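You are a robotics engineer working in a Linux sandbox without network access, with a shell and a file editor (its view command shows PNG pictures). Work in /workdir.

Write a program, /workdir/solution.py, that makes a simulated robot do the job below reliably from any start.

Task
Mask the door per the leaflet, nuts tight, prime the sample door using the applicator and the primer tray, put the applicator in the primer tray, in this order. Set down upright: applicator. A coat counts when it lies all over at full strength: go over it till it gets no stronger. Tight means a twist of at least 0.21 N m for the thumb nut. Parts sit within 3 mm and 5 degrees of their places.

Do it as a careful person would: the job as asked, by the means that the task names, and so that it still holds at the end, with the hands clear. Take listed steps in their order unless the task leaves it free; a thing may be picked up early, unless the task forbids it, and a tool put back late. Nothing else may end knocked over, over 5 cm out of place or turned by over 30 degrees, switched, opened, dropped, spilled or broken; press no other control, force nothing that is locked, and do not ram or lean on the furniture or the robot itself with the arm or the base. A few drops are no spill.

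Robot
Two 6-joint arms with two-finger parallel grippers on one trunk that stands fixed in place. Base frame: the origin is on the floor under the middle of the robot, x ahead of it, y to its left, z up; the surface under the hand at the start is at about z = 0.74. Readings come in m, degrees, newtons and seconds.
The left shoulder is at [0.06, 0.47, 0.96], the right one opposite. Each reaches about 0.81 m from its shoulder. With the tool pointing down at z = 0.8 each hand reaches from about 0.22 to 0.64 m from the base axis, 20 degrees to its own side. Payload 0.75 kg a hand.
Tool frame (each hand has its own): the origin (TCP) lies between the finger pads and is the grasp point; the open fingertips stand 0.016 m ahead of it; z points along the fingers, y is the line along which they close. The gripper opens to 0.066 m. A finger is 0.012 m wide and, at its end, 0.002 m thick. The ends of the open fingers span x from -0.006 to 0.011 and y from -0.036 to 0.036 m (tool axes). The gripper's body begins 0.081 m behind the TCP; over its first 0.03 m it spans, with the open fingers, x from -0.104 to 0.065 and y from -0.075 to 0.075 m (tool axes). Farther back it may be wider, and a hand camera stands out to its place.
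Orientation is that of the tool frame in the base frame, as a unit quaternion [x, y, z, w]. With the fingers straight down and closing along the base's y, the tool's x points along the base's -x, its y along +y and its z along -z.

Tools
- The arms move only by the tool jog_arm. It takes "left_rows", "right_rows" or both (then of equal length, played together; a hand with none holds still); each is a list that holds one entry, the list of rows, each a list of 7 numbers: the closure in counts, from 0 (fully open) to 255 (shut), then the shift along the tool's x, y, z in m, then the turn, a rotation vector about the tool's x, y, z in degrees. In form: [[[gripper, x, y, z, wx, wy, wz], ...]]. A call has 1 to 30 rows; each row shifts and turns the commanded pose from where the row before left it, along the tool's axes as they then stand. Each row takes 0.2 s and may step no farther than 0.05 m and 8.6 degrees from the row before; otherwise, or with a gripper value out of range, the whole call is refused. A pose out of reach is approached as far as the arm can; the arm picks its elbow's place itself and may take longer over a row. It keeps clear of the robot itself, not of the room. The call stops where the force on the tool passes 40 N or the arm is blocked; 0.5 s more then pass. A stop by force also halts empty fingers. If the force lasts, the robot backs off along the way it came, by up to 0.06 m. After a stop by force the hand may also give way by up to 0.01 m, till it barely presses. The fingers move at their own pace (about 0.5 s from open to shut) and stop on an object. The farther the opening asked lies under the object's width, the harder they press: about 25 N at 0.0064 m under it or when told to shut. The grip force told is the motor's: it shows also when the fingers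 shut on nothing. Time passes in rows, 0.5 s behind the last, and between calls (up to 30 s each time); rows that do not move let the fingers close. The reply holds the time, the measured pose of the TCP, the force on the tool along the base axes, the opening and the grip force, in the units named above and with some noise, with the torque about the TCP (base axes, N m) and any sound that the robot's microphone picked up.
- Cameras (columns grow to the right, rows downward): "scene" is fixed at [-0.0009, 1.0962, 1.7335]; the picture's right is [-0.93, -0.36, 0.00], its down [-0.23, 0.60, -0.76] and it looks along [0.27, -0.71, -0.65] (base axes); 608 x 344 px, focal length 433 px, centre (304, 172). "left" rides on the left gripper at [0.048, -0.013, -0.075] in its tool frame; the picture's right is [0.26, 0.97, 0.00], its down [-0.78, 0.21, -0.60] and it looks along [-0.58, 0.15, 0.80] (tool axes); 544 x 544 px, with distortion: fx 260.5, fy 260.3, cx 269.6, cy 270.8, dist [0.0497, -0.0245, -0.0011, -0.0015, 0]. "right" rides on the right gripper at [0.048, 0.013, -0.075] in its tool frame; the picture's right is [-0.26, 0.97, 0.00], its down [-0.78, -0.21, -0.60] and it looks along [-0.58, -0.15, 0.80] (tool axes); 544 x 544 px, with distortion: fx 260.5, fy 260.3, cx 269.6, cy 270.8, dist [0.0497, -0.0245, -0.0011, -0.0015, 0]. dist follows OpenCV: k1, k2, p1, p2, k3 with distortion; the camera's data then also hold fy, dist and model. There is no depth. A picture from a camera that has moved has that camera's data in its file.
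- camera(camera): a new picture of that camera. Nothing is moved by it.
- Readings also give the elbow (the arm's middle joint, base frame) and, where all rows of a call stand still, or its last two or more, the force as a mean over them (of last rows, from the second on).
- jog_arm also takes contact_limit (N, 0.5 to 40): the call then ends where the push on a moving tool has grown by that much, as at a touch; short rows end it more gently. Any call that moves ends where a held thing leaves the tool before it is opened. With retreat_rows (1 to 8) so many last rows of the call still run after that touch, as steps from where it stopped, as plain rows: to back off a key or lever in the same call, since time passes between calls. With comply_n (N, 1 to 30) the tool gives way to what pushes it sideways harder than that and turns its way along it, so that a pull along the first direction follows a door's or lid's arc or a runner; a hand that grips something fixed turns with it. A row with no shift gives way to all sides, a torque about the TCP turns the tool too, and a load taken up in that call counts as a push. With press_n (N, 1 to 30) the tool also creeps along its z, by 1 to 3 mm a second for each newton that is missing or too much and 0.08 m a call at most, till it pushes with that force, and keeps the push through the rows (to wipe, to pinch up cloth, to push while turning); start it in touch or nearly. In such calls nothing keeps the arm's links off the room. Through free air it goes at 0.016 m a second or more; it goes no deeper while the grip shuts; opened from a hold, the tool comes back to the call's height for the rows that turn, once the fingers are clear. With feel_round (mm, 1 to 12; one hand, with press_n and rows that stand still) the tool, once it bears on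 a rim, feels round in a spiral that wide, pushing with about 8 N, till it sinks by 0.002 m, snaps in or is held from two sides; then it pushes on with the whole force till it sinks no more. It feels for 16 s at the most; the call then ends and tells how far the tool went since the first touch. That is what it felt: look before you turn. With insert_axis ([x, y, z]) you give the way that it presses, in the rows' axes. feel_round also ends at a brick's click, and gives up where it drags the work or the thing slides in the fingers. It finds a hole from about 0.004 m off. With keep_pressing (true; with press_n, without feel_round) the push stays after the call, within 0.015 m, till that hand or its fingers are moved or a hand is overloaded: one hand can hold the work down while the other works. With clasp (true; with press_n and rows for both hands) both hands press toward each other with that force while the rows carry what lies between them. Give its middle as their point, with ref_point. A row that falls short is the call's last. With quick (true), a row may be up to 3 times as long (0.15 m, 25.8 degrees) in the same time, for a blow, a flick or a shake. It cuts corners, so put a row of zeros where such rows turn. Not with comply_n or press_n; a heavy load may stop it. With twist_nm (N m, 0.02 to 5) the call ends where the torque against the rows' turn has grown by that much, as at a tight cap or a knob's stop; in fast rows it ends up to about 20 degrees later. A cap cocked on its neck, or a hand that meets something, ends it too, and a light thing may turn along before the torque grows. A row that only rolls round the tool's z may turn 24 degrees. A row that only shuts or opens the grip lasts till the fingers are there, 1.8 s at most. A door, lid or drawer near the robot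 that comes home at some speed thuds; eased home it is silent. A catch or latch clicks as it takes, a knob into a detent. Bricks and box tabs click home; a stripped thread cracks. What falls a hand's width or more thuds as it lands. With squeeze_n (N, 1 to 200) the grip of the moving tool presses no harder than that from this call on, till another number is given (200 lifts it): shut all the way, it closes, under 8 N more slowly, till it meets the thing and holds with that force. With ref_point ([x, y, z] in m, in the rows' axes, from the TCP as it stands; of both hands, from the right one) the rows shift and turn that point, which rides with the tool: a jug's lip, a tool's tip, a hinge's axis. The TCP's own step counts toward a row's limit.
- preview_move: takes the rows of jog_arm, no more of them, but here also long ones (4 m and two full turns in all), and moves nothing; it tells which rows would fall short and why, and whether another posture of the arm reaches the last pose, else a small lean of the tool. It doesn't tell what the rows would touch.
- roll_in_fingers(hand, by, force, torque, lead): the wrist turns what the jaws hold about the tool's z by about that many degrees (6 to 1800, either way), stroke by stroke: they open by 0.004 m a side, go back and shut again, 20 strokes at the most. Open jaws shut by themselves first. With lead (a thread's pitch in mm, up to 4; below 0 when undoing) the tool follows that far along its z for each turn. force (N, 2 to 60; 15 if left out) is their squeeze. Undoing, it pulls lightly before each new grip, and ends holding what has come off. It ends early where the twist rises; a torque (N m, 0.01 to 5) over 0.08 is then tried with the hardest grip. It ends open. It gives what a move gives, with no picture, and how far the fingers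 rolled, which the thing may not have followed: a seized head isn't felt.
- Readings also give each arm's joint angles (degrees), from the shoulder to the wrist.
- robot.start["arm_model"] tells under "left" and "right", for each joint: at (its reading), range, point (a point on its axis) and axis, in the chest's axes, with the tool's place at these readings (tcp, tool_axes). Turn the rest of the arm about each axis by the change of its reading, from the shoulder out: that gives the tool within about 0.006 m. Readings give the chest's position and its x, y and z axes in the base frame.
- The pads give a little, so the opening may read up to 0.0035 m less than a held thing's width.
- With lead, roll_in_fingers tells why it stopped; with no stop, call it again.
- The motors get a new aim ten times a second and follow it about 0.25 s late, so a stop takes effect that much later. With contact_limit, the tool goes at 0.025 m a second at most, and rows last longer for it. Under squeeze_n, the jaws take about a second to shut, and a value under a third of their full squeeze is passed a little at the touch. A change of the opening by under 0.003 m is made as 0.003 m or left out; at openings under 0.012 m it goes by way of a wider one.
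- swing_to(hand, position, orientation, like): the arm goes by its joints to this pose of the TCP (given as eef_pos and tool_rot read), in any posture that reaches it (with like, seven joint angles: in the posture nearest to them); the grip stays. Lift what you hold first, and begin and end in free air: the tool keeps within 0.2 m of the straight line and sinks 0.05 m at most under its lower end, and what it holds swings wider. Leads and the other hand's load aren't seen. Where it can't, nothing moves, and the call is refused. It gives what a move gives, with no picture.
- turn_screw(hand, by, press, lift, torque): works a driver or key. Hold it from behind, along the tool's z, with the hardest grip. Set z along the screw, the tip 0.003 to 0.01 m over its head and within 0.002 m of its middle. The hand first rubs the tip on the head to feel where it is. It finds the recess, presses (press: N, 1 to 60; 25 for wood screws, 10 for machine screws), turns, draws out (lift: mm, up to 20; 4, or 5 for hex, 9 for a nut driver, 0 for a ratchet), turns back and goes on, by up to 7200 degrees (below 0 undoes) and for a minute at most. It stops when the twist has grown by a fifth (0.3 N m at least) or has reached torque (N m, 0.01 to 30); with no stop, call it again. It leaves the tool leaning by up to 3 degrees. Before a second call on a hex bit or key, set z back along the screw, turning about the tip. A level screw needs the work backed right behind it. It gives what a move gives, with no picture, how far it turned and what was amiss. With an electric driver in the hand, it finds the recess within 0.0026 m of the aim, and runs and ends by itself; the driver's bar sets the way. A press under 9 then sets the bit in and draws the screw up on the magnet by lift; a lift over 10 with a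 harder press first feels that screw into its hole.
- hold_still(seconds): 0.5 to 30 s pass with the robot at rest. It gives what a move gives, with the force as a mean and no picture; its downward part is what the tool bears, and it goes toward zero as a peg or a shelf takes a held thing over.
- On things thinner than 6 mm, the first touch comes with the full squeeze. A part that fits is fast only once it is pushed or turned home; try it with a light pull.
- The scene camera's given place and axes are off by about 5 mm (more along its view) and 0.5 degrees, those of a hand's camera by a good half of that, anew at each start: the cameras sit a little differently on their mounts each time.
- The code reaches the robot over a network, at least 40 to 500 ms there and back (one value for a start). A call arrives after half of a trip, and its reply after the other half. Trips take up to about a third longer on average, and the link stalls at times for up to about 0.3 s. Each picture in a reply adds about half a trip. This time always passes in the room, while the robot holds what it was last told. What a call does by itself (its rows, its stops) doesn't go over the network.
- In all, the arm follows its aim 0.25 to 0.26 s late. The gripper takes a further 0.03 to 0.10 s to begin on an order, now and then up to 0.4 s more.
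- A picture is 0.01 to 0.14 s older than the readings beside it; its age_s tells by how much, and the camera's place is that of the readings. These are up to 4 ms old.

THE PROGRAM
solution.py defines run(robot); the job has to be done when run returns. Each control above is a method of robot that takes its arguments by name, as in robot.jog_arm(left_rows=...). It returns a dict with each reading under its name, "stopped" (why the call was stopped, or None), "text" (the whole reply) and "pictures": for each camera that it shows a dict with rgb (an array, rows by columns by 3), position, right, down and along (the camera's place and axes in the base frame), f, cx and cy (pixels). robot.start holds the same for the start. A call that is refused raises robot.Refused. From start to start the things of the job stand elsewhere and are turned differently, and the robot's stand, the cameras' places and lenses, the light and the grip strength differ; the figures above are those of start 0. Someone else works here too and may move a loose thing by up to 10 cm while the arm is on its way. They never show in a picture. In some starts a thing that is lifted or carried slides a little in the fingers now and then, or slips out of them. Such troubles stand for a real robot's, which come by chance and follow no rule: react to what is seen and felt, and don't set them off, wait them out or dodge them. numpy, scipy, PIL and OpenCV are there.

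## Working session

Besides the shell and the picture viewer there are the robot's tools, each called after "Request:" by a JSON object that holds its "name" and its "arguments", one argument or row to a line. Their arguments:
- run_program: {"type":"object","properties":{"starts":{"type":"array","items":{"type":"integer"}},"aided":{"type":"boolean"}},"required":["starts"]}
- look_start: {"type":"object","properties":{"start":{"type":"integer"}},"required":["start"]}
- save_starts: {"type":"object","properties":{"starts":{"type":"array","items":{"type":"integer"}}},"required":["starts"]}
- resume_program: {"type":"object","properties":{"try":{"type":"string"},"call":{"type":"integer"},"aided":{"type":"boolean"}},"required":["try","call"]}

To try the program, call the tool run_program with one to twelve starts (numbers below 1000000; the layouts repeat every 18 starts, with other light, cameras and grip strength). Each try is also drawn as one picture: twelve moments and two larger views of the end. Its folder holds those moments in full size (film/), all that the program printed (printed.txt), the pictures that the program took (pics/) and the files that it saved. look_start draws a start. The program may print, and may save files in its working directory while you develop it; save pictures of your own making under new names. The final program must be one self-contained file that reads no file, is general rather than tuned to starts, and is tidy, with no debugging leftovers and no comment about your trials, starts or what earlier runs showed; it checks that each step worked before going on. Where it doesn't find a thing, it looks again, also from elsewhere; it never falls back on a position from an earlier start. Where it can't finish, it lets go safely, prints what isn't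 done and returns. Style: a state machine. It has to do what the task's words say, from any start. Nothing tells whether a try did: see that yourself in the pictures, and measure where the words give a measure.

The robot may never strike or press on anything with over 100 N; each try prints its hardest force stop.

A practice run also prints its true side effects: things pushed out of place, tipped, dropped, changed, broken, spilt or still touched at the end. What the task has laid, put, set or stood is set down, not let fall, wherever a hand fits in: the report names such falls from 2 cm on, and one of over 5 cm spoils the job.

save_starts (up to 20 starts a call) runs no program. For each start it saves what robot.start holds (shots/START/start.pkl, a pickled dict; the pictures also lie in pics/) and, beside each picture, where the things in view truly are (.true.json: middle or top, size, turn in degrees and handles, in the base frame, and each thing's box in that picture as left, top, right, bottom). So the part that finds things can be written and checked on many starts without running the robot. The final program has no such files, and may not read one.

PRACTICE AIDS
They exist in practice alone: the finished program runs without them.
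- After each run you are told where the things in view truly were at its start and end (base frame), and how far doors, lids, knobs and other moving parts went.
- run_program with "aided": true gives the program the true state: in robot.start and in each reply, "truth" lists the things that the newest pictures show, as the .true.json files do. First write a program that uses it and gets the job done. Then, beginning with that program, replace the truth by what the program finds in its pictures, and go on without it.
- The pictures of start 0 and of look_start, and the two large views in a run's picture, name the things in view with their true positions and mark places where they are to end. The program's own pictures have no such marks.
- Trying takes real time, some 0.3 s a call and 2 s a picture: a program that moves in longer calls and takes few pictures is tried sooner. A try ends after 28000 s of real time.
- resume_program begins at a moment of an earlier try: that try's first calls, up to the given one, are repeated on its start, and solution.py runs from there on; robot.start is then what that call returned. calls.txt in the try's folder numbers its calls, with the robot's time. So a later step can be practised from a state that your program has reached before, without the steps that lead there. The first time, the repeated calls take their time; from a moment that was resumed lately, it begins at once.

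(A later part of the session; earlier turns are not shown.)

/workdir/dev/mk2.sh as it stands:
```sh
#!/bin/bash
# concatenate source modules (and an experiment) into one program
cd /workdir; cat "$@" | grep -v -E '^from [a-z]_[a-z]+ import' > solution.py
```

```bash
cd /workdir; cat src/f_cell.py
```

```text
from e_bench import *


# ---------------------------------------------------------------- the work cell

TABLE_HEIGHT, TABLE_EDGE = 0.74, -0.185


def panel_poses(turn, margin):
    """Poses of the pad at this turn: in the middle of the panel, then in each corner at a margin from the walls."""
    room = PANEL - np.abs(rot_z(turn)[:2, :2]) @ PAD - 2 * margin
    return [frame(rot_z(turn), (x, y, PANEL_TOP)) for x, y in [(0, 0), *rectangle(*room)]]


class Cell:
    """The robot with all that it has found out about the table."""

    def __init__(self, robot):
        self.robot = robot
        self.base = inverse(frame(at=self.door_place() + TABLE_HEIGHT * UP))
        self.arms = [Arm(robot, name, self.base) for name in ('left', 'right')]
        self.fixed = fixed_boxes(self.base)
        self.leaflet = [(np.eye(4), (0.2, -0.32, 0), (0.4, 0.35, 0.12)), (np.eye(4), (0.26, -0.32, 0), (0.4, 0.35, 0.28))]
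        self.things = []
        self.views = []

    def door_place(self):
        """Roughly where the door lies, in the base frame with the table at height zero."""
        pictures = self.robot.start['pictures']
        for _ in range(3):
            views = [View(p, shifted(camera_pose(p), -TABLE_HEIGHT * UP), colour_cast(p['rgb'])) for p in pictures.values()]
            score, pose = max((best_places([view], 'wood', DOOR.prisms[0][0], DOOR_TOP, (0.15, -0.5), (0.85, 0.5),
                                           np.arange(-30, 31, 5) * DEG, 1, 0.005)[0] for view in views),
                              key=lambda found: found[0])
            if score > 0.45:
                return pose[:3, 3]
            pictures = {name: self.robot.camera(camera=name)['pictures'][name] for name in pictures}
        raise Trouble('the door is not to be seen')

    def loose(self, kind):
        return [thing for thing in self.things if thing.kind is kind and not thing.mounted]

    def space(self, *without):
        return Space(self.fixed + self.leaflet + [box for t in self.things if t not in without for box in t.boxes()])

    # -- getting about

    def swept(self, arm):
        """Points on the hand and on its load."""
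        points = hand_points(round(max(arm.width, OPEN_WIDTH * (1 - arm.closure / 255)), 3))
        if arm.load:
            carried = apply(inverse(arm.hold), arm.load.kind.shape.points)
            points = np.r_[points, np.c_[carried, np.zeros(len(carried))]]
        return points

    def park(self, arm):
        if not arm.parked:
            arm.closure = 0
            goal = frame(pointing(-arm.side * 20 * DEG), apply(self.base, (0.30, arm.side * 0.47, 1.0)))
            arm.swing(route(arm, goal, self.space(), self.swept(arm)), 1.3, False)
            arm.parked = True

    def travel(self, arm, goal, pace=1.0, rest=True):
        """Moves an arm by a free way, with the other one parked."""
        for other in self.arms:
            if other is not arm:
                self.park(other)
        arm.swing(route(arm, goal, self.space(arm.load), self.swept(arm)), pace, rest)

    # -- looking

    def calibration_poses(self, arm, count):
        """The readings for looks at the door that tell most about the arm's errors."""
        random, space, choices = np.random.default_rng(len(self.views)), self.space(), []
        for _ in range(3000):
            lean, bank, roll, distance = random.uniform((-15, -25, -100, 0.2), (50, 25, 100, 0.3))
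            axes = pointing(heading_to(arm, np.zeros(3)), lean * DEG, bank * DEG) @ rot_z(roll * DEG)
            tool = sighted(arm, axes, DOOR_TOP * UP, distance)
            read, hand = arm.solve(tool), hand_points(OPEN_WIDTH)
            if read is not None and min(space.clearance(shifted(tool, by), hand) for by in ((0.05, 0, 0), -0.05 * UP)) >= 0.03:
                back = inverse(arm.camera_at(read))
                slopes = np.array([change_of(np.eye(4), arm.camera_at(read, arm.errors + 1e-3 * error) @ back)
                                   for error in np.diag(arm.SPREAD)]) / np.repeat([3e-7, 1.5e-6], 3)
                choices.append((read, slopes @ slopes.T))
                if len(choices) == 120:
                    break
        known, chosen = np.eye(len(arm.SPREAD)), []
        while choices and len(chosen) < count:
            read, gain = choices.pop(np.argmax([np.linalg.slogdet(known + gain)[1] for _, gain in choices]))
            known += gain
            chosen.append(read)
        return chosen

    def calibrate(self, arm):
        """Looks at the bare door from all round to learn where the hand and its camera truly are."""
        poses, views = self.calibration_poses(arm, 10), []
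        while poses:
            arm.swing([poses.pop(np.argmin([np.abs(read - arm.read).max() for read in poses]))], 1.3, False)
            view, guess = arm.look(), np.eye(4)
            if len(arm.sightings) < 2:
                guess = best_places([view], 'wood', DOOR.prisms[0][0], DOOR_TOP, (-0.25, -0.25), (0.25, 0.25),
                                    np.arange(-10, 11, 5) * DEG, 1, 0.004)[0][1]
            fit = Fit(DOOR, guess, [view], [0.03] * 3 + [0.08] * 3, (30, 16, 8, 4, 3))
            if fit.count > 100 and fit.share > 0.7:
                arm.sight(view, fit)
            views.append(view)
        for view in views:
            view.pose = arm.camera_at(view.read)
        self.views += views

    def scan(self, arm, swerve=0.0):
        """Looks over the arm's side of the table from above."""
        for x, y in ((-0.15, 0.14), (0.08, 0.18), (0.06, 0.44), (-0.12, 0.40)):
            tool = viewpoint(arm, self.space(), np.array([x, arm.side * y, 0]), 0.33, 5 * DEG, swerve)
            if tool is not None:
                self.travel(arm, tool, 1.3, False)
                self.views.append(arm.look())

    def past_others(self, thing, view):
        """The view without what stands higher than the thing and may hide it."""
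        return view.past([solid for other in self.things if other is not thing for solid in other.solids()
                          if other.pose[2, 3] > thing.pose[2, 3] + 0.002])

    def check(self, thing, views, reaches=(30, 16, 8, 4, 3)):
        """Updates a resting thing's pose from some views; tells whether it shows there."""
        fit = refit(thing.kind, thing.pose, [self.past_others(thing, view) for view in views], reaches)
        if fit:
            thing.pose = fit.pose
        return fit is not None

    def take_stock(self):
        """Renews the list of loose things from the views; gives the kinds of which some are still missing."""
        self.things = [thing for thing in self.things if thing.mounted or
                       self.check(thing, clearest(self.views, apply(thing.pose, 0.015 * UP), 4), (8, 4, 3))]
        missing = []
        for kind in KINDS:
            wanted = kind.count - sum(thing.kind is kind for thing in self.things)
            fits = locate(kind, self.views, self.space())[:wanted] if wanted else []
            self.things += [Thing(kind, fit.pose) for fit in fits]
            missing += [kind] * (len(fits) < wanted)
        return missing

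    def watch(self, arm, thing, reaches=(30, 16, 8, 4, 3)):
        """Makes sure that a resting thing and its neighbours are still where they were."""
        view = arm.look()
        if arm.load:
            arm.load.pose = arm.tool @ inverse(arm.hold)
        if not self.check(thing, [view], reaches):
            raise Trouble(f'the {thing.kind.name} is not where it was')
        for other in self.things:
            if not other.mounted and other not in (thing, arm.load) and np.linalg.norm((other.pose - thing.pose)[:3, 3]) < 0.2:
                hiding = [solid for t in self.things if t is not other for solid in t.solids()]
                if filled(other.kind.shape, other.pose, [view.past(hiding)]) < 0.25:
                    raise Trouble(f'the {other.kind.name} is not where it was')

    def check_hold(self, arm):
        """Updates how the arm's load sits in the fingers; tells whether it could be seen there."""
        thing, view = arm.load, arm.look()
        if arm.width < arm.grasp.span - 0.006:
            raise Trouble(f'the {thing.kind.name} is not in the fingers')
        tool, spread = arm.tool_at(view.read), [0.004, 0.001, 0.004, 1 * DEG, 4 * DEG, 1 * DEG]
        fit = Fit(thing.kind.shape, tool @ inverse(arm.hold), [view], spread, (16, 8, 4, 3), tool[:3, :3])
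        seen = fit.count >= 12 and fit.share > 0.35
        if seen:
            arm.hold = inverse(fit.pose) @ tool
        thing.pose = arm.tool @ inverse(arm.hold)
        return seen

    # -- handling

    def take(self, arm, thing, grasp):
        """Picks a thing up, looking at it on the way down."""
        arm.closure = 0
        self.travel(arm, backed_off(thing.pose @ grasp.tool))
        self.watch(arm, thing)
        arm.closure = closure_for(grasp.opening)
        arm.glide(shifted(thing.pose @ grasp.tool, 0.002 * UP))
        self.watch(arm, thing, (16, 8, 4, 3))
        arm.settle(thing.pose @ grasp.tool, 0.0018, thing.kind.pad)
        arm.grip(0)
        if abs(arm.width + 0.001 - grasp.span) > 0.004:
            raise Trouble(f'the fingers have missed the {thing.kind.name}')
        arm.load, arm.grasp, arm.hold = thing, grasp, inverse(thing.pose) @ arm.tool
        arm.glide(shifted(arm.tool, 0.03 * UP))
        self.check_hold(arm)

    def hover(self, arm, pose, height):
        """Carries the load to a height over this pose and sees how it sits in the fingers there."""
        self.travel(arm, shifted(pose @ arm.hold, (height + 0.015) * UP), rest=False)
        arm.glide(shifted(pose @ arm.hold, height * UP))
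        self.check_hold(arm)

    def release(self, arm):
        arm.grip(arm.grasp.opening)
        arm.load = None
        arm.glide(backed_off(arm.tool))

    def set_down(self, arm, pose):
        """Lowers the load till it stands at this pose, and lets go."""
        thing = arm.load
        arm.glide(shifted(pose @ arm.hold, -0.004 * UP), 0.004)
        thing.pose = arm.tool @ inverse(arm.hold)
        if thing.pose[2, 3] - pose[2, 3] > 0.007:
            raise Trouble(f'the {thing.kind.name} has met something on its way down')
        thing.pose = shifted(pose, (thing.pose - pose)[:3, 3] * (1, 1, 0))
        self.release(arm)
        self.watch(arm, thing)

    def put(self, arm, station):
        pose = station.best(arm, arm.grasp)[1][0]
        self.hover(arm, pose, 0.015)
        self.set_down(arm, pose)

    def station(self, thing, poses, period=None):
        """A choice of single poses, each also turned by the thing's period or by another."""
        return Station([[turned] for pose in poses for turned in thing.kind.alike(pose, period)], self.space(thing))

    def resting_places(self, thing):
        """Stations where a thing can be left for a while; a wet one only on the panel."""
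        kind, space, poses = thing.kind, self.space(thing), []
        turns = np.arange(0, max(kind.period - DEG, DEG), 30 * DEG)
        if not thing.wet:
            rim = np.c_[kind.shape.points, np.full(len(kind.shape.points), 0.015)]
            for x, y, turn in itertools.product((-0.12, -0.05, 0.03), (-0.34, -0.26, -0.21, -0.17, 0.17, 0.21, 0.26), turns):
                pose = frame(rot_z(turn), (x, y, 0))
                if apply(pose, rim[:, :3])[:, 0].min() > TABLE_EDGE and space.clearance(pose, rim, False) > 0:
                    poses.append(pose)
        if thing.wet or kind is THUMB_NUT:
            poses += [pose for turn in turns for pose in panel_poses(turn, 0.007)]
        if kind is SIDE and len(self.loose(SIDE)) == 2 and not self.loose(END):  # across the end shields' handles
            poses += [frame(rot_z(side * 90 * DEG), (0, 0, DOOR_TOP + 0.018)) for side in (1, -1)]
        return [Station([[turned] for turned in kind.alike(pose)], space) for pose in poses]

    def plan(self, thing, here, goals, later):
        """The first leg of the best way to the goals: cost, arm, grasp, and the resting place if it needs one."""
        best = (*best_leg(self.arms, thing.kind, [here, *goals], later), None)
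        if best[0] > REGRASP_COST * (1.3 + len(later)):
            for place in self.resting_places(thing):
                onward = best_leg(self.arms, thing.kind, [*goals, place], later)[0] + REGRASP_COST
                if onward < best[0]:
                    cost, arm, grasp = best_leg(self.arms, thing.kind, [here, place])
                    best = min(best, (cost + onward, arm, grasp, place), key=lambda option: option[0])
        return best

    def holder(self):
        return next((arm for arm in self.arms if arm.load), None)

    def put_aside(self, arm, onward=lambda place: 0):
        """Leaves the load at the resting place that costs least with the onward way from it."""
        best = cheapest([(place.best(arm, arm.grasp)[0], place) for place in self.resting_places(arm.load)], onward)
        if best is None:
            raise Trouble(f'there is no place to leave the {arm.load.kind.name}')
        self.put(arm, best[1])

    def fetch(self, thing, goals, later=()):
        """Gets a thing into a hand that can work with it at all the goals; gives that arm and the first goal's poses."""
        arm = self.holder()
        if arm and max(goal.best(arm, arm.grasp)[0] for goal in goals) > 1.5 * REGRASP_COST:
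            self.put_aside(arm, lambda place: min(100, best_leg(self.arms, thing.kind, [*goals, place], later)[0]))
        for _ in range(3):
            if not self.holder():
                here = self.station(thing, [thing.pose])
                _, arm, grasp, place = self.plan(thing, here, goals, later)
                if arm is None:
                    break
                thing.pose = here.best(arm, grasp)[1][0]
                self.take(arm, thing, grasp)
                if place:
                    self.put(arm, place)
        if not self.holder():
            raise Trouble(f'the {thing.kind.name} cannot be brought to its place')
        return arm, goals[0].best(arm, arm.grasp)[1]
```

```bash
cd /workdir; cat src/g_job.py; cat dev/y_log.py
```

```text
from f_cell import *


# ---------------------------------------------------------------- masking

NUT_SEAT, NUT_START = DOOR_TOP + 2 * PLATE, 0.044
STROKE_OPENING = 0.044


class Seat:
    """The place of a part that goes over posts, and how far below their tips it lies."""

    def __init__(self, name, kind, pose, depth):
        self.name, self.kind, self.pose, self.depth = name, kind, pose, depth
        self.part = None
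        self.tight = kind is not THUMB_NUT

    def offsets(self, pose):
        """How far each hole of the part at this pose lies from its place."""
        holes = self.kind.shape.holes
        return min((apply(pose, holes) - apply(goal, holes) for goal in self.kind.alike(self.pose)), key=np.linalg.norm)


def leaflet_seats():
    """The parts in the order in which they go on."""
    ends = [Seat(f'{name} end shield', END, frame(at=(0, side * PIN_Y, DOOR_TOP)), PIN_TOP - DOOR_TOP)
            for name, side in (('left', 1), ('right', -1))]
    flanks = [Seat(f'{name} side shield', SIDE, frame(rot_z(-side * 90 * DEG), (side * (POST_X - HOLE_Y), 0, DOOR_TOP)),
                   STUD_TOP - DOOR_TOP - PLATE) for name, side in (('far', 1), ('near', -1))]
    nuts = [Seat(f'{name} thumb nut', THUMB_NUT, frame(at=(side * POST_X, 0, NUT_START)), STUD_TOP - NUT_START)
            for name, side in (('far', 1), ('near', -1))]
    return ends + flanks + nuts


def thread_on(cell, arm, seat, goal):
    """Feels the held part onto its posts, circling as it sinks, and lowers it all the way."""
    part = arm.load
    cell.hover(arm, goal, seat.depth + 0.005)
    for radius in (0.003, 0.003, 0.004, 0.005):
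        top = shifted(goal @ arm.hold, seat.depth * UP)
        arm.settle(shifted(top, 0.003 * UP), 0.001, inverse(arm.hold)[:3, 3], 0.1 if seat.kind.period else 0.01, 4)
        search = [*np.outer([0.001, -0.001, -0.003], UP), *spiral((0.0007, radius), (0.003, 0.006), 2.5), -0.006 * UP]
        arm.trace([shifted(top, by) for by in search])
        cell.check_hold(arm)
        if seat.offsets(part.pose)[:, 2].max() < seat.depth - 0.002:
            home = [*spiral((0.001, 0.001), (0.006, seat.depth + 0.001), 1.5), -(seat.depth + 0.001) * UP]
            arm.trace([shifted(top, by) for by in home], free=False)
            cell.check_hold(arm)
            if seat.offsets(part.pose)[:, 2].max() < min(0.005, seat.depth - 0.003):
                return
        arm.glide(shifted(arm.tool, (top[2, 3] + 0.007 - arm.tool[2, 3]) * UP), free=False)
        cell.check_hold(arm)
    raise Trouble(f'the {seat.name} does not go onto its posts')


def sits(cell, arm, seat, part):
    """Looks whether the part lies at its seat, from nearby and then from farther off."""
    for distance in (None, 0.2):
        if distance:
            cell.travel(arm, viewpoint(arm, cell.space(), seat.pose[:3, 3], distance, 20 * DEG))
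        view = cell.past_others(part, arm.look())
        fit = Fit(part.kind.shape, part.pose, [view], [0.005] * 3 + [0.05, 0.05, 0.05 if part.kind.period else 1e-4])
        if fit.count >= 12 and fit.share > 0.35:
            part.pose = fit.pose
            if np.linalg.norm(seat.offsets(fit.pose), axis=1).max() < 0.0045:
                return True
    return False


def stroke_pose(nut, grasp, heading):
    return frame(rot_z(heading), nut.pose[:3, 3]) @ grasp.tool


def stroke_plan(cell, nut):
    """The arm, the grasp and the headings of the longest free clockwise stroke about the nut."""
    space, hand, best = cell.space(nut), hand_points(STROKE_OPENING), (0, None, None, None)
    for arm, grasp in itertools.product(cell.arms, THUMB_NUT.grasps):
        def free(heading):
            tool = stroke_pose(nut, grasp, heading)
            low = frame(tool[:3, :3], tool[:3, 3] + (NUT_SEAT - nut.pose[2, 3]) * UP)
            return max(effort(arm.solve(tool)), effort(arm.solve(low))) < 2.4 and space.clearance(low, hand) > 0.003

        ahead = heading_to(arm, nut.pose[:3, 3]) + (np.pi if grasp.lean < 0 else 0)
        for fine, run in itertools.groupby(ahead + np.arange(105, -106, -5) * DEG, free):
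            headings = list(run)
            worth = fine * (headings[0] - headings[-1]) * np.cos(grasp.lean)
            if worth > best[0]:
                best = worth, arm, grasp, headings
    if best[0] < 12 * DEG:
        raise Trouble('no hand can turn the thumb nut')
    return best[1:]


def see_height(cell, arm, nut):
    """Updates the height of a nut on its stud."""
    fit = Fit(NUT, nut.pose, [arm.look()], [0.001, 0.001, 0.002, 0.005, 0.005, 1e-4], (8, 4, 3))
    if fit.count < 12 or fit.share < 0.35:
        raise Trouble('the thumb nut does not show on its stud')
    nut.pose[2, 3] = fit.pose[2, 3]
    return fit.pose[2, 3]


def run_down(cell, nut):
    """Turns a nut stroke by stroke, with the full grip, till it is down and the fingers slip round it."""
    arm, grasp, headings = stroke_plan(cell, nut)
    sweep = headings[0] - headings[-1]
    arm.closure = closure_for(STROKE_OPENING)
    cell.travel(arm, backed_off(stroke_pose(nut, grasp, headings[len(headings) // 2])))
    arm.glide(stroke_pose(nut, grasp, headings[len(headings) // 2]))
    back, heights, twists = headings[len(headings) // 2::-1], [], []
    for _ in range(11):
        for stroke in range(int(np.ceil(330 * DEG / sweep))):
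            arm.trace([stroke_pose(nut, grasp, heading) for heading in back[1:-1:2] + back[-1:]], free=False)
            arm.settle(stroke_pose(nut, grasp, headings[0]), 0.002, THUMB_NUT.pad, 0.005, 3)
            if stroke == 0:
                heights.append(see_height(cell, arm, nut))
                if len(heights) > 2 and heights[-3] - heights[-1] < 0.0008 and heights[-1] < NUT_SEAT + 0.0028:
                    arm.glide(backed_off(arm.tool))
                    return
            arm.closure = 255
            arm.trace([stroke_pose(nut, grasp, heading) for heading in np.linspace(
                headings[0], headings[-1], 2 + int(sweep / (8 * DEG)))[1:]], rest=False, free=False)
            if arm.width < grasp.span - 0.006:
                raise Trouble('the fingers have slipped off the thumb nut')
            twists.append(np.dot(arm.reply[f'{arm.name}_ft_torque'], arm.tool[:3, 2]) / arm.tool[2, 2])
            arm.closure, back = closure_for(STROKE_OPENING), headings[::-1]
    raise Trouble('the thumb nut does not come down')


# ---------------------------------------------------------------- priming

PATCHES = np.array([[(x + dx, y + dy, PANEL_TOP) for dx in np.linspace(-0.005, 0.005, 6) for dy in np.linspace(-0.006, 0.006, 6)]
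                    for x in np.linspace(-0.033, 0.033, 4) for y in np.linspace(-0.06, 0.06, 5)])
PRESS = 0.008  # how far below a surface the arm aims to press the pad on it
FULL_COAT, BARE_WOOD, STRONGER = 0.1, 0.24, 0.035  # in warmth of colour


def wipe_station(cell, applicator):
    """The middle of the panel and then its corners, for each way round that the pad can lie square in it."""
    return Station([panel_poses(turn, 0.0045) for turn in np.arange(4) * 90 * DEG], cell.space(applicator))


def rub(cell, arm, poses):
    """Lowers the pad at the first pose, slides it through the others and back, and lifts it."""
    tools = [shifted(pose @ arm.hold, -PRESS * UP) for pose in [*poses, poses[0]]]
    arm.glide(tools[0], 0.005, rest=False)
    height = (arm.tool @ inverse(arm.hold) - poses[0])[2, 3]
    if abs(height) > 0.006:
        raise Trouble('the applicator does not lie on the surface')
    arm.trace([tool for start, end in zip(tools, tools[1:]) for tool in line(start, end, 0.008)], rest=False, free=False)
    arm.glide(shifted(poses[0] @ arm.hold, 0.035 * UP), free=False)
    cell.check_hold(arm)


def coat_warmth(cell, arm):
    """How warm in colour each patch of the panel is: primer is grey, wood is not. Looks past the applicator."""
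    def past_hand(view):
        return view.past([apply(arm.tool_at(view.read) @ inverse(arm.hold), solid) for solid in APPLICATOR.solids])

    def shown(view):
        view = view.past([solid for thing in cell.things if thing.mounted for solid in thing.solids()])
        pixels, depth = view.project(PATCHES)
        return pixels, (sample(view.blind.astype(np.float32), pixels, 1) < 0.01) & (depth > 0.03)

    trial, space, points, options = past_hand(arm.look()), cell.space(arm.load), cell.swept(arm), []
    for by in itertools.product(np.arange(-0.15, 0.16, 0.05), np.arange(-0.2, 0.21, 0.05), (0.04, 0.09)):
        tool = shifted(arm.tool, by)
        if effort(arm.solve(tool)) < 2 and space.clearance(tool, points) > 0.015:
            trial.pose = arm.camera_at(arm.solve(tool))
            options.append((tool, shown(trial)[1].mean(1) > 0.7, np.linalg.norm(by)))
    warmth = np.full(len(PATCHES), np.nan)
    for _ in range(min(5, len(options))):
        unseen = np.isnan(warmth)
        tool, expected, _ = options.pop(np.argmax([(o[1] & unseen).sum() - 4 * o[2] for o in options]))
        if (expected & unseen).any():
            cell.travel(arm, tool)
            view = past_hand(arm.look())
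            pixels, visible = shown(view)
            colour = np.minimum(sample(view.rgb.astype(np.float32), pixels) * np.exp([-arm.cast[0], 0, -arm.cast[1]]), 232)
            for k in np.flatnonzero(unseen & (visible.mean(1) > 0.3)):
                red, _, blue = np.median(colour[k, visible[k]], 0)
                warmth[k] = np.log((red + 1) / (blue + 1))
    return warmth


# ---------------------------------------------------------------- the state machine

class State(enum.Enum):
    CALIBRATE = enum.auto()
    SURVEY = enum.auto()
    MOUNT = enum.auto()
    TIGHTEN = enum.auto()
    DIP = enum.auto()
    WIPE = enum.auto()
    STOW = enum.auto()
    RECOVER = enum.auto()
    GIVE_UP = enum.auto()
    FINISH = enum.auto()
    DONE = enum.auto()


class Job:
    """Each state is the method of its name: it does one step, checks it and gives the next state."""

    PATIENCE = 5  # troubles in a row

    def __init__(self, robot):
        self.robot = robot
        self.cell = None
        self.state = State.CALIBRATE
        self.troubles = 0
        self.seats = leaflet_seats()
        self.dips = self.rounds = 0
        self.fresh = False
        self.warmth = None
        self.primed = self.stowed = False

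    def run(self):
        while self.state is not State.DONE:
            self.step()

    def step(self):
        try:
            self.state = getattr(self, self.state.name.lower())()
        except (Trouble, self.robot.Refused) as trouble:
            print(f'{self.state.name.lower()}: {trouble}')
            self.troubles += 1
            if self.state in (State.GIVE_UP, State.FINISH) or self.cell is None:
                self.report()
                self.state = State.DONE
            else:
                self.state = State.RECOVER if self.troubles <= self.PATIENCE else State.GIVE_UP

    def undone(self):
        """What is still to do, in order, each with its state."""
        steps = [(State.MOUNT, f'putting on the {seat.name}') for seat in self.seats if not seat.part]
        steps += [(State.TIGHTEN, f'tightening the {seat.name}') for seat in self.seats if not seat.tight]
        steps += [(State.WIPE if self.fresh else State.DIP, 'priming the door')] * (not self.primed)
        return steps + [(State.STOW, 'putting the applicator in the tray')] * (not self.stowed)

    def advance(self):
        self.troubles = 0
        return self.next_state()

    def next_state(self):
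        return self.undone()[0][0] if self.undone() else State.FINISH

    def report(self):
        for _, step in self.undone():
            print('not done:', step)

    def some(self, kind):
        if not self.cell.loose(kind):
            raise Trouble(f'no {kind.name} has been found')
        return self.cell.loose(kind)

    def the(self, kind):
        return self.some(kind)[0]

    def tray_station(self):
        return self.cell.station(self.the(PAD_TOOL), [shifted(self.the(PRIMER_TRAY).pose, PRIMER_TOP * UP)], 15 * DEG)

    def over_tray(self, also=(), later=()):
        """Brings the applicator over the tray and sees that the tray is still there."""
        cell, tray = self.cell, self.the(PRIMER_TRAY)
        arm, (pose,) = cell.fetch(self.the(PAD_TOOL), [self.tray_station(), *also], later)
        cell.hover(arm, pose, 0.03)
        cell.watch(arm, tray)
        pose = frame(pose[:3, :3], (*tray.pose[:2, 3], PRIMER_TOP))
        arm.glide(shifted(pose @ arm.hold, 0.014 * UP))
        cell.watch(arm, tray, (16, 8, 4, 3))
        return arm, pose

    # -- the states

    def calibrate(self):
        cell = self.cell = self.cell or Cell(self.robot)
        for arm in cell.arms:
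            if len(arm.sightings) < 7:
                for each in cell.arms:
                    cell.park(each)
                cell.calibrate(arm)
                if len(arm.sightings) < 7:
                    raise Trouble(f'the {arm.name} hand has not seen the door often enough')
                cell.scan(arm)
        cell.leaflet = leaflet_boxes(cell.views)
        return State.SURVEY

    def survey(self):
        cell = self.cell
        for swerve in (0, 45 * DEG, -45 * DEG):
            if swerve or not cell.views:
                for arm in sorted(cell.arms, key=lambda arm: arm.parked):
                    cell.scan(arm, swerve)
            missing = cell.take_stock()
            if not missing:
                break
        cell.views = []
        for applicator in cell.loose(PAD_TOOL):
            applicator.wet = self.dips > 0
        return self.next_state()

    def mount(self):
        cell, seat = self.cell, next(seat for seat in self.seats if not seat.part)
        part = min(self.some(seat.kind), key=lambda part: (
            best_leg(cell.arms, seat.kind, [cell.station(part, [pose]) for pose in (part.pose, seat.pose)])[0],
            np.linalg.norm((part.pose - seat.pose)[:3, 3])))
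        arm, (goal,) = cell.fetch(part, [cell.station(part, [seat.pose])])
        thread_on(cell, arm, seat, goal)
        cell.release(arm)
        arm.grip(OPEN_WIDTH)
        if not sits(cell, arm, seat, part):
            raise Trouble(f'the {seat.name} does not lie at its place')
        seat.part, part.pose, part.mounted = part, goal.copy(), True
        return self.advance()

    def tighten(self):
        seat = next(seat for seat in self.seats if not seat.tight)
        run_down(self.cell, seat.part)
        seat.tight = True
        return self.advance()

    def dip(self):
        cell, applicator = self.cell, self.the(PAD_TOOL)
        panel = cell.station(applicator, [pose for turn in np.arange(6) * 30 * DEG for pose in panel_poses(turn, 0.007)])
        arm, pose = self.over_tray([panel], [wipe_station(cell, applicator)])
        self.dips, applicator.wet = self.dips + 1, True
        rub(cell, arm, [shifted(pose, (x, y, 0)) for x, y in [(0, 0), *rectangle(0.008, 0.008)]])
        self.fresh = True
        return State.WIPE

    def wipe(self):
        cell, applicator = self.cell, self.the(PAD_TOOL)
        arm, (middle, *corners) = cell.fetch(applicator, [wipe_station(cell, applicator)], [self.tray_station()])
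        cell.hover(arm, middle, 0.02)
        rub(cell, arm, [middle, *corners * 3, corners[0]])
        before, self.warmth, self.rounds = self.warmth, coat_warmth(cell, arm), self.rounds + 1
        warmest = np.nanmax(self.warmth)
        settled = before is not None and not (before - self.warmth > STRONGER).any()
        self.primed = settled and warmest < (BARE_WOOD if self.dips > 1 else FULL_COAT)
        if not self.primed and self.rounds >= 6:
            return State.GIVE_UP
        self.fresh = warmest < FULL_COAT
        return self.advance()

    def stow(self):
        arm, pose = self.over_tray()
        self.cell.set_down(arm, pose)
        self.stowed = True
        return self.advance()

    def recover(self):
        """Frees the hands, then has everything looked for anew."""
        cell = self.cell
        for arm in cell.arms:
            if arm.load and arm.width > arm.grasp.span - 0.006:
                arm.glide(shifted(arm.tool, 0.03 * UP), free=False)
                cell.check_hold(arm)
                cell.put_aside(arm)
            elif not arm.parked and arm.tool[2, 3] < 0.12:
                arm.load = None
                arm.grip(min(OPEN_WIDTH, max(arm.width + 0.016, 0.03)))
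                arm.glide(backed_off(arm.tool), free=False)
            arm.load = None
        if any(len(arm.sightings) < 7 for arm in cell.arms):
            return State.CALIBRATE
        cell.views = []
        return State.SURVEY

    def give_up(self):
        """Lowers what a hand still holds till it rests, and lets go."""
        arm = self.cell.holder()
        if arm:
            goal = arm.tool
            while arm.tool[2, 3] - goal[2, 3] < 0.008 and goal[2, 3] > 0:
                goal = shifted(goal, -0.008 * UP)
                arm.trace([goal], free=False)
            self.cell.release(arm)
        return State.FINISH

    def finish(self):
        for arm in self.cell.arms:
            self.cell.park(arm)
        self.report()
        return State.DONE


def run(robot):
    Job(robot).run()
from g_job import *
import pickle,time,builtins,traceback
np.set_printoptions(precision=2,suppress=True,linewidth=200)
KN={k.name:k for k in KINDS}
MM=np.repeat([1000,1/DEG],3); LOG=[]; CALLS=[0]; T0=time.time(); SIM=[0]
_OUT=open('out.txt','w')
def say(*a): builtins.print('%4d'%CALLS[0],*[round(float(x),3) if isinstance(x,(float,np.floating)) else x for x in a],file=_OUT,flush=True)
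def print(*a): say('!!',*a); builtins.print(*a)
class Spy:
    def __init__(s,robot): s.r=robot; s.start=robot.start; s.Refused=robot.Refused
    def __getattr__(s,k):
        f=getattr(s.r,k)
        def g(**kw):
            CALLS[0]+=1; r=f(**kw); SIM[0]=r.get('time_s',0)
            for l in r['text'].split('\n'):
                if 'sound' in l or 'heard' in l: say('SOUND',l)
            return r
        return g
def wrap(owner,name,after):
    f=owner[name] if isinstance(owner,dict) else getattr(owner,name)
    def g(*a,**kw): return after(f,*a,**kw)
    if isinstance(owner,dict): owner[name]=g
    else: setattr(owner,name,g)
def _look(f,a):
    v=f(a); LOG.append(dict(rgb=cv2.imencode('.jpg',v.rgb,[1,97,cv2.IMWRITE_JPEG_SAMPLING_FACTOR,cv2.IMWRITE_JPEG_SAMPLING_FACTOR_444])[1],pose=v.pose,focal=v.focal,centre=v.centre,cast=a.cast,blind=np.packbits(v.blind),arm=a.name,tool=a.tool_at(v.read),n=CALLS[0],width=a.width,load=a.load and a.load.kind.name,hold=a.hold)); v.log=LOG[-1]; return v
wrap(Arm,'look',_look)
FITS=[]
def _fit(f,s,*a,**kw): f(s,*a,**kw); FITS[:]=[s]
wrap(Fit,'__init__',_fit)
def fs(): s=FITS[0]; return '%d %.2f %.2f'%(s.count,s.share,getattr(s,'fill',-1))
def _check(f,c,t,*a):
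    p=t.pose; r=f(c,t,*a); say('  check',t.kind.name,change_of(p,t.pose)*MM if r else 'GONE',fs()); return r
wrap(Cell,'check',_check)
def _hold(f,c,a):
    h=a.hold; r=f(c,a); say('  hold',change_of(inverse(h),inverse(a.hold))*MM,r,fs(),'w',a.width,'at',a.load.pose[:3,3]*1000); return r
wrap(Cell,'check_hold',_hold)
def _take(f,c,a,t,g):
    say('take',t.kind.name,a.name,'lean',round(g.lean/DEG),'head',round(g.heading/DEG),'at',t.pose[:3,3]*1000,round(yaw_of(t.pose)/DEG)); f(c,a,t,g); say('  miss',change_of(g.tool,a.hold)*MM,'grip',a.reply[a.name+'_grip_force'])
wrap(Cell,'take',_take)
def _set(f,c,a,p):
    say('set_down',p[:3,3]*1000,round(yaw_of(p)/DEG)); f(c,a,p)
wrap(Cell,'set_down',_set)
def _rel(f,c,a):
    say('  release at',(a.tool@inverse(a.hold))[:3,3]*1000); f(c,a)
wrap(Cell,'release',_rel)
def _stock(f,c):
    for v in c.views: v.log['pose']=v.pose; v.log['stock']=CALLS[0]
    r=f(c); say('stock missing',[k.name for k in r],' | '.join('%s %d %d %d %d'%(t.kind.name[:5],*t.pose[:3,3]*1000,yaw_of(t.pose)/DEG) for t in c.things if not t.mounted)); return r
wrap(Cell,'take_stock',_stock)
def _settle(f,a,goal,*r,**kw):
    n=CALLS[0]; ok=f(a,goal,*r,**kw)
    if not ok: say('  unsettled',change_of(goal,a.tool)*MM)
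    return ok
wrap(Arm,'settle',_settle)
G=globals()
def _sits(f,c,a,s,p):
    r=f(c,a,s,p); say('  sits',r,s.offsets(p.pose).ravel()*1000,fs()); return r
wrap(G,'sits',_sits)
def _sp(f,c,n):
    a,g,h=r=f(c,n); say('  strokes',a.name,round(g.lean/DEG),round(h[0]/DEG),round(h[-1]/DEG)); return r
wrap(G,'stroke_plan',_sp)
TW=[]
def _trace(f,a,*r,**kw):
    f(a,*r,**kw)
    if a.closure==255 and not a.load: TW.append(np.dot(a.reply[f'{a.name}_ft_torque'], a.tool[:3, 2]) / a.tool[2, 2])
wrap(Arm,'trace',_trace)
def _sh(f,c,a,n):
    r=f(c,a,n); say('  twists',np.array(TW),'height',r*1000,(FITS[0].pose-n.pose)[:2,3]*1000,fs()); TW.clear(); return r
wrap(G,'see_height',_sh)
def _cw(f,c,a):
    r=f(c,a); say('  coat\n',r.reshape(4,5)); return r
wrap(G,'coat_warmth',_cw)
class Pk(pickle.Pickler):
    def persistent_id(s,o):
        if isinstance(o,Spy): return ('robot',)
        if isinstance(o,Kind): return ('kind',o.name)
        if isinstance(o,Grasp): return [('grasp',k.name,i) for k in KINDS for i,g in enumerate(k.grasps) if g is o][0]
        if isinstance(o,State): return ('state',o.name)
        if isinstance(o,type) and o.__name__ in('Job','Cell','Arm','Thing','Seat','View'): return ('class',o.__name__)
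        if isinstance(o,dict) and 'pictures' in o and o['pictures']: return ('reply',{k:v for k,v in o.items() if k!='pictures'})
def flush(): pickle.dump(LOG,open('log.pkl','wb'))
def save(job):
    if job.cell and not job.cell.views: Pk(open('state_%04d.pkl'%CALLS[0],'wb')).dump(job)
def restore(robot,path):
    spy=Spy(robot)
    class Un(pickle.Unpickler):
        def persistent_load(s,p): return {'robot':lambda:spy,'kind':lambda:KN[p[1]],'grasp':lambda:KN[p[1]].grasps[p[2]],'state':lambda:State[p[1]],'class':lambda:G[p[1]],'reply':lambda:p[1]}[p[0]]()
    CALLS[0]=int(path[-8:-4]); return Un(open('/workdir/runs/'+path,'rb')).load()
def drive(job,until=lambda job:False):
    try:
        while job.state is not State.DONE and not until(job):
            save(job); say('==',job.state.name,'real %.0f cpu %.0f sim %.0f'%(time.time()-T0,time.process_time(),SIM[0])); job.step()
            if job.troubles: flush()
        say('== END real %.0f cpu %.0f sim %.0f'%(time.time()-T0,time.process_time(),SIM[0]))
    except Exception: say(traceback.format_exc()); raise
    finally: flush()
def run(robot): drive(Job(Spy(robot)))
```

```bash
cd /workdir; dev/mk2.sh src/[a-g]_*.py dev/y_log.py; python -c "import ast;ast.parse(open('solution.py').read())"; cat dev/util.py dev/t16.py; ls runs
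```

```text
import sys,glob,pickle,time; sys.path.insert(0,'/workdir/src')
from d_arm import *
np.set_printoptions(precision=3,suppress=True,linewidth=170)
def mkview(rgb,pose,cast,tool=None,width=.066,name='left'):
    v=View(dict(rgb=rgb,f=260.5,fy=260.3,cx=269.6,cy=270.8),pose,cast)
    if tool is not None: v.blind|=grown(v.cover([apply(tool,s) for s in finger_solids(width)]),9)
    return v
def crop(v,centre,half,size=400,items=(),gamma=.7,label=''):
    c,d=v.project(np.array(centre)); h=half/d*v.focal[0]; k=size/(2*h)
    A=np.array([[-k,0,size/2+k*c[0]],[0,-k,size/2+k*c[1]]])
    im=cv2.warpAffine(v.rgb,A,(size,size),flags=cv2.INTER_CUBIC); im=(255*(im/255.)**gamma).astype(np.uint8)[:,:,::-1].copy()
    for P,col in items:
        px=v.project(P)[0] if P.shape[1]==3 else P
        for p in px@A[:,:2].T+A[:,2]:
            if np.abs(p).max()<5000: cv2.circle(im,(int(p[0]*4),int(p[1]*4)),4,col,-1,cv2.LINE_AA,2)
    cv2.putText(im,label,(3,14),0,.45,(0,0,255)); return im
def grid(ps,cols,out='/workdir/view/a.png'):
    ps=list(ps)
    while len(ps)%cols: ps.append(np.full_like(ps[0],255))
    cv2.imwrite(out,np.vstack([np.hstack(ps[i:i+cols]) for i in range(0,len(ps),cols)]))
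def unpack(d):
    if d['rgb'].ndim<3: d['rgb']=cv2.imdecode(d['rgb'],1)
    v=View(dict(rgb=d['rgb'],f=d['focal'][0],fy=d['focal'][1],cx=d['centre'][0],cy=d['centre'][1]),d['pose'],d['cast'])
    v.blind=np.unpackbits(d['blind'])[:544*544].reshape(544,544)>0; v.blind=grown(~grown(~v.blind,15),15)|(grown(d['rgb'].max(2)==0,7)&~grown(~grown(np.pad(np.zeros((500,500),bool),22,constant_values=True),3),1)); v.d=d; return v
from util import *
from e_bench import *
K={k.name:k for k in (END,SIDE,THUMB_NUT,PAD_TOOL,PRIMER_TRAY)}
def show(d,size=520,extra=True):
    v=unpack(d); it=[]
    if d['load']: it.append((apply(d['tool']@inverse(d['hold']),np.concatenate(K[d['load']].shape.solids+[h[:,0] for h in K[d['load']].shape.marks])),(255,255,0)))
    it.append((np.concatenate([prism_edges(circle(.008,x,y,8),.03,STUD_TOP if y==0 else PIN_TOP,False)[:,0] for x in(-POST_X,POST_X) for y in(-PIN_Y,0,PIN_Y)]),(0,0,255)))
    im=v.rgb[:,:,::-1].copy()
    for P,col in it:
        px,dep=v.project(P)
        for p in px[(dep>.01)&(np.abs(px).max(1)<2000)]: cv2.circle(im,(int(p[0]*4),int(p[1]*4)),3,col,-1,cv2.LINE_AA,2)
    im=cv2.resize(im[::-1,::-1],(size,size),interpolation=cv2.INTER_AREA); cv2.putText(im,str(d['n']),(5,18),0,.6,(0,255,255)); return im
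if __name__=='__main__':
    ims=[]
    for s in sys.argv[1:]:
        run,*ns=s.split(':'); L=pickle.load(open(glob.glob(f'../runs/{run}*/log.pkl')[0],'rb'))
        if not ns: print([(d['n'],d['load']) for d in L[28:]]); continue
        ims+=[show(d) for d in L if str(d['n']) in ns]
    if ims: grid(ims,3)
002_start2
003_start2
003_start4
004_start2
004_start4
005_start0
005_start16
005_start2
005_start7
006_start2
006_start3
007_start2
008_start2
008_start3
009_start3
009_start7
010_start0
010_start17
010_start2
010_start5
011_start15
011_start16
012_start15
012_start16
013_start15
014_start15
015_start15
016_start15
017_start15
018_start15
019_start15
020_start15
021_start15
```

Request:
{"name": "run_program", "arguments": {
  "starts": [15]
}}

```text
start 15: the program ran to its end; ended at 843 s after 301 calls; force stops 1, the hardest at 40 N; side effects: none; picture: runs/022_start15/film.png
truly, at the start (base frame, m): end shield middle [0.401, 0.278, 0.75], turned -89.0 degrees; side shield middle [0.366, 0.363, 0.751], turned -2.0 degrees; end shield middle [0.424, -0.202, 0.75], turned 2.0 degrees; side shield middle [0.455, 0.532, 0.751], turned 21.0 degrees; thumb nut middle [0.32, -0.265, 0.754], turned -144.0 degrees; thumb nut middle [0.344, -0.195, 0.754], turned -19.0 degrees; applicator middle [0.32, -0.406, 0.769], turned 94.0 degrees; sample door middle [0.395, 0.08, 0.761], turned -90.0 degrees; primer tray middle [0.552, -0.225, 0.749], turned 170.0 degrees; mask tray top [0.552, -0.225, 0.744], turned 170.0 degrees
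truly, at the end (base frame, m): end shield middle [0.394, 0.181, 0.781], turned -90.0 degrees; side shield middle [0.312, 0.08, 0.781], turned 90.0 degrees; end shield middle [0.396, -0.019, 0.781], turned 90.0 degrees; side shield middle [0.478, 0.08, 0.781], turned -90.0 degrees; thumb nut middle [0.287, 0.08, 0.798], turned 95.0 degrees; thumb nut middle [0.503, 0.08, 0.79], turned 12.0 degrees; applicator middle [0.32, -0.406, 0.769], turned 94.0 degrees; sample door middle [0.395, 0.08, 0.761], turned -90.0 degrees; primer tray middle [0.552, -0.225, 0.749], turned 170.0 degrees; mask tray top [0.552, -0.225, 0.744], turned 170.0 degrees
tighten: the left arm was stopped: stopped in row 8 (left hand): the force on the tool passed its limit at 40 N (the readings are from after the stop); the commanded pose is now the measured one
tighten: the left arm does not reach
recover: the left arm does not reach
recover: the left arm does not reach
recover: the left arm does not reach
recover: the left arm does not reach
not done: tightening the far thumb nut
not done: tightening the near thumb nut
not done: priming the door
not done: putting the applicator in the tray
```

```bash
cd /workdir; cat runs/022_start15/out.txt; tail -30 runs/022_start15/calls.txt | cut -c1-250
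```

```text
   0 == CALIBRATE real 0 cpu 1 sim 0
  60 == SURVEY real 93 cpu 22 sim 0
  60 stock missing [] side  60 452 0 21 | side  -28 283 0 -2 | end s 29 -283 0 91 | end s 6 198 0 0 | appli -74 -487 0 93 | prime 158 -306 -1 169 | thumb -50 -275 0 0 | thumb -74 -345 0 0
  60 == MOUNT real 104 cpu 33 sim 0
  60 take end shield left lean -7 head 0 at [  6.61 198.18  -0.22] 1
  63   check end shield [ 0.27 -0.41 -0.28 -0.1   0.07 -0.02] 158 1.00 1.00
  65   check end shield [ 0.07  0.38  0.3  -0.07  0.04 -0.02] 104 0.95 1.00
  71   hold [-0.22  2.22  0.33 -0.04 -0.08 -0.12] True 60 1.00 -1.00 w 0.013 at [  6.93 200.61  28.08]
  71   miss [ 0.22 -0.84  0.52 -0.13  0.11  0.22] grip 33.1
  74   hold [ 0.29 -0.03 -0.03  0.02 -0.04 -0.03] True 60 1.00 -1.00 w 0.013 at [ -2.51 101.01  49.17]
  77   hold [-0.28  0.   -0.02 -0.02  0.07 -0.11] True 59 0.97 -1.00 w 0.013 at [  0.43 100.99  39.3 ]
  79   hold [ 0.42  0.    0.05 -0.06 -0.08 -0.  ] True 58 0.84 -1.00 w 0.013 at [ -0.12 100.89  30.12]
  79   release at [ -0.12 100.89  30.12]
  83   sits True [-0.26  0.97  0.87 -0.26  0.75  0.11] 145 0.92 -1.00
  83 == MOUNT real 148 cpu 35 sim 0
  83 take end shield right lean -7 head 0 at [  29.43 -283.02   -0.02] 92
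  86   check end shield [-0.41  0.09  0.18 -0.25  0.04 -0.04] 157 1.00 1.00
  88   check end shield [-0.06  0.24  0.06  0.16  0.13  0.05] 93 0.97 1.00
  91   hold [ 0.04  0.3  -0.43 -0.01  0.22  0.07] True 56 1.00 -1.00 w 0.013 at [  28.16 -282.91   27.44]
  91   miss [ 0.39 -0.47  1.25  0.09 -0.21  0.14] grip 33.6
  94   hold [ 0.02  0.05 -0.15  0.   -0.35 -0.03] True 55 1.02 -1.00 w 0.013 at [   0.61 -101.46   50.87]
  98   hold [-0.    0.    0.03  0.    0.02 -0.03] True 55 0.89 -1.00 w 0.013 at [  -1.06 -101.26   35.16]
 100   hold [ 0.    0.03 -0.01  0.01 -0.29 -0.06] True 57 0.89 -1.00 w 0.013 at [  -0.13 -100.99   30.89]
 100   release at [  -0.13 -100.99   30.89]
 104   sits True [ 0.69  0.21  0.1   0.7  -0.02  0.89] 142 0.92 -1.00
 104 == MOUNT real 187 cpu 37 sim 0
 104 take side shield left lean 7 head 0 at [ 60.73 452.53  -0.53] 21
 107   check side shield [-0.19  0.06  1.27 -0.29  0.17 -0.05] 160 0.93 1.00
 109   check side shield [-0.32  0.16  0.16 -0.2  -0.1   0.  ] 104 0.87 1.00
 113   hold [ 0.36  0.46 -0.03 -0.07 -0.09  0.03] True 51 0.88 -1.00 w 0.013 at [ 56.74 452.52  27.25]
 113   miss [ 0.98 -1.27 -0.32 -0.08  0.29  0.41] grip 33.0
 116   hold [-0.11  0.01 -0.08 -0.09 -0.08 -0.08] True 42 0.74 -1.00 w 0.013 at [83.58  2.17 51.06]
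 121   hold [ 0.16  0.01  0.13 -0.17  0.13 -0.01] True 45 0.79 -1.00 w 0.013 at [83.34 -0.49 37.06]
 123   hold [ 0.1   0.04  0.3  -0.58  0.07  0.  ] True 42 0.74 -1.00 w 0.013 at [83.75 -1.6  30.43]
 123   release at [83.75 -1.6  30.43]
 127   sits True [-0.4  -0.02  1.45 -0.26 -0.02  1.64 -0.13 -0.02  1.83] 105 0.64 -1.00
 127 == MOUNT real 226 cpu 38 sim 0
 127 take side shield left lean -14 head 0 at [-28.55 283.72  -0.29] -2
 129   check side shield [-0.21  0.12  0.82 -0.52  0.21 -0.02] 176 0.99 1.00
 131   check side shield [ 0.15 -0.16  0.03 -0.6   0.06 -0.02] 115 0.95 1.00
 134   hold [-0.08  1.49  0.03 -0.35 -0.08  0.04] True 63 0.95 -1.00 w 0.013 at [-28.34 286.42  27.32]
 134   miss [ 0.38 -1.4   1.44  0.51  0.39  0.09] grip 32.7
 138   hold [-0.37  0.03 -0.26 -0.19  0.15 -0.35] True 63 0.93 -1.00 w 0.013 at [-84.19   1.38  49.87]
 142   hold [ 0.46  0.01  0.01  0.07 -0.08  0.04] True 63 0.97 -1.00 w 0.013 at [-84.73   0.28  40.95]
 144   hold [-0.09  0.1  -0.11 -0.35  0.07 -0.06] True 62 0.95 -1.00 w 0.013 at [-84.31  -0.34  30.91]
 144   release at [-84.31  -0.34  30.91]
 148   sits True [ 0.8  -0.37  2.31  0.78 -0.37  1.94  0.76 -0.37  1.58] 162 0.92 -1.00
 148 == MOUNT real 260 cpu 40 sim 0
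 148 take thumb nut right lean 42 head 0 at [ -50.97 -275.22    0.03] -40
 152   check thumb nut [-0.23 -0.62  0.45 -0.02  0.03  0.  ] 50 1.00 1.00
 154   check thumb nut [-0.21  0.06  0.07  0.07  0.08  0.  ] 44 0.85 1.00
 158   hold [-1.01  0.97 -0.17 -0.1   0.63  0.03] True 34 0.89 -1.00 w 0.026 at [ -50.99 -275.09   29.91]
 158   miss [-1.09 -0.47 -0.28 -0.07 -0.96  0.64] grip 33.4
 161   hold [ 0.25 -0.   -0.13 -0.09  0.06  0.01] True 33 0.87 -1.00 w 0.026 at [106.62   0.48  55.47]
 165   unsettled [-1.22  0.3  -1.11  0.53 -0.01  0.92]
 167   hold [ 0.42  0.03 -0.57  0.04  0.4  -0.1 ] True 33 0.87 -1.00 w 0.026 at [109.     0.02  44.88]
 169   hold [-0.06  0.    0.1  -0.03  0.09 -0.03] True 33 0.87 -1.00 w 0.026 at [108.94   0.14  44.96]
 169   release at [108.94   0.14  44.96]
 173   sits True [ 1.18  0.57 -0.15] 47 0.96 -1.00
 173 == MOUNT real 300 cpu 43 sim 0
 173 take thumb nut right lean -21 head 0 at [ -74.71 -345.03    0.02] 40
 175   check thumb nut [-0.71 -0.64  1.42 -0.01  0.02 -0.  ] 38 1.00 1.00
 177   check thumb nut [ 0.11  0.   -0.43 -0.03 -0.13  0.  ] 38 1.00 1.00
 181   hold [-0.11 -0.01 -0.75 -0.19 -1.35 -0.09] True 16 0.62 -1.00 w 0.027 at [ -74.16 -345.58   32.09]
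 181   miss [-0.35 -0.79 -1.    0.04  1.5  -0.34] grip 32.9
 185   hold [-0.51 -0.06  0.1   0.07 -0.54  0.06] True 16 0.62 -1.00 w 0.027 at [-107.52   -0.5    53.35]
 187   hold [-0.16 -0.    0.03  0.09 -0.9  -0.05] True 18 0.69 -1.00 w 0.027 at [-107.25   -0.26   44.41]
 189   hold [ 0.05 -0.04 -0.09  0.08 -0.03 -0.07] True 18 0.69 -1.00 w 0.027 at [-107.05   -0.03   44.59]
 189   release at [-107.05   -0.03   44.59]
 193   sits True [-0.21  0.52  1.15] 34 0.89 -1.00
 193 == TIGHTEN real 331 cpu 45 sim 0
 193   strokes left 7 44 -126
 200   unsettled [ 0.93 -0.69  3.16  0.09 -0.12 -0.08]
 201   twists [] height 43.67 [0.3  0.44] 37 0.88 -1.00
 208   twists [0.07 0.01] height 43.119 [0.7  0.29] 39 0.93 -1.00
 216   twists [0.06 0.07] height 41.408 [0.48 0.19] 39 0.89 -1.00
 226   twists [0.08 0.06] height 40.547 [0.54 0.44] 36 0.86 -1.00
 232   unsettled [ 0.96  1.54  0.63  0.24 -0.21  0.09]
 236   twists [-0.01  0.03] height 38.975 [0.45 0.55] 37 0.88 -1.00
 244   twists [0.02 0.04] height 38.08 [0.34 0.34] 39 0.91 -1.00
 251   twists [-0.05  0.01] height 36.647 [0.41 0.6 ] 36 0.86 -1.00
 256 !! tighten: the left arm was stopped: stopped in row 8 (left hand): the force on the tool passed its limit at 40 N (the readings are from after the stop); the commanded pose is now the measured one
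 256 == RECOVER real 463 cpu 48 sim 714
 258 == SURVEY real 465 cpu 48 sim 720
 275   check applicator [ 0.18 -0.39 -0.95 -0.15  0.06 -0.19] 71 0.97 0.78
 275   check primer tray [-0.55  0.17 -0.45 -0.04 -0.46  0.18] 639 0.70 0.99
 275 stock missing [] appli -74 -487 -1 93 | prime 158 -306 -2 169
 275 == TIGHTEN real 482 cpu 50 sim 0
 275   strokes left 7 44 -126
 281   twists [0.56] height 36.62 [0.33 0.43] 38 0.86 -1.00
 288   twists [0.52 0.61] height 36.271 [0.32 0.38] 38 0.86 -1.00
 296   twists [0.52 0.5 ] height 36.58 [0.35 0.27] 39 0.89 -1.00
 296 !! tighten: the left arm does not reach
 296 == RECOVER real 530 cpu 52 sim 0
 297 !! recover: the left arm does not reach
 297 == RECOVER real 531 cpu 52 sim 834
 298 !! recover: the left arm does not reach
 298 == RECOVER real 532 cpu 52 sim 836
 299 !! recover: the left arm does not reach
 299 == RECOVER real 532 cpu 52 sim 837
 300 !! recover: the left arm does not reach
 300 == GIVE_UP real 533 cpu 52 sim 838
 300 == FINISH real 533 cpu 52 sim 838
 301 !! not done: tightening the far thumb nut
 301 !! not done: tightening the near thumb nut
 301 !! not done: priming the door
 301 !! not done: putting the applicator in the tray
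 301 == END real 535 cpu 52 sim 843
272 742.4 s jog_arm
273 742.6 s camera
274 744.6 s jog_arm
275 744.8 s camera
276 748.4 s jog_arm
277 754.7 s jog_arm
278 758.9 s jog_arm
279 764.2 s jog_arm
280 766.2 s jog_arm
281 766.4 s camera
282 772.1 s jog_arm
283 779.8 s jog_arm
284 782.6 s jog_arm
285 788.1 s jog_arm
286 795.4 s jog_arm
287 798.2 s jog_arm
288 798.4 s camera
289 804.2 s jog_arm
290 811.6 s jog_arm
291 814.4 s jog_arm
292 819.9 s jog_arm
293 827.2 s jog_arm
294 830.0 s jog_arm
295 832.1 s jog_arm
296 832.2 s camera
297 834.3 s jog_arm
298 836.2 s jog_arm
299 837.3 s jog_arm
300 838.3 s jog_arm
301 843.3 s jog_arm
```

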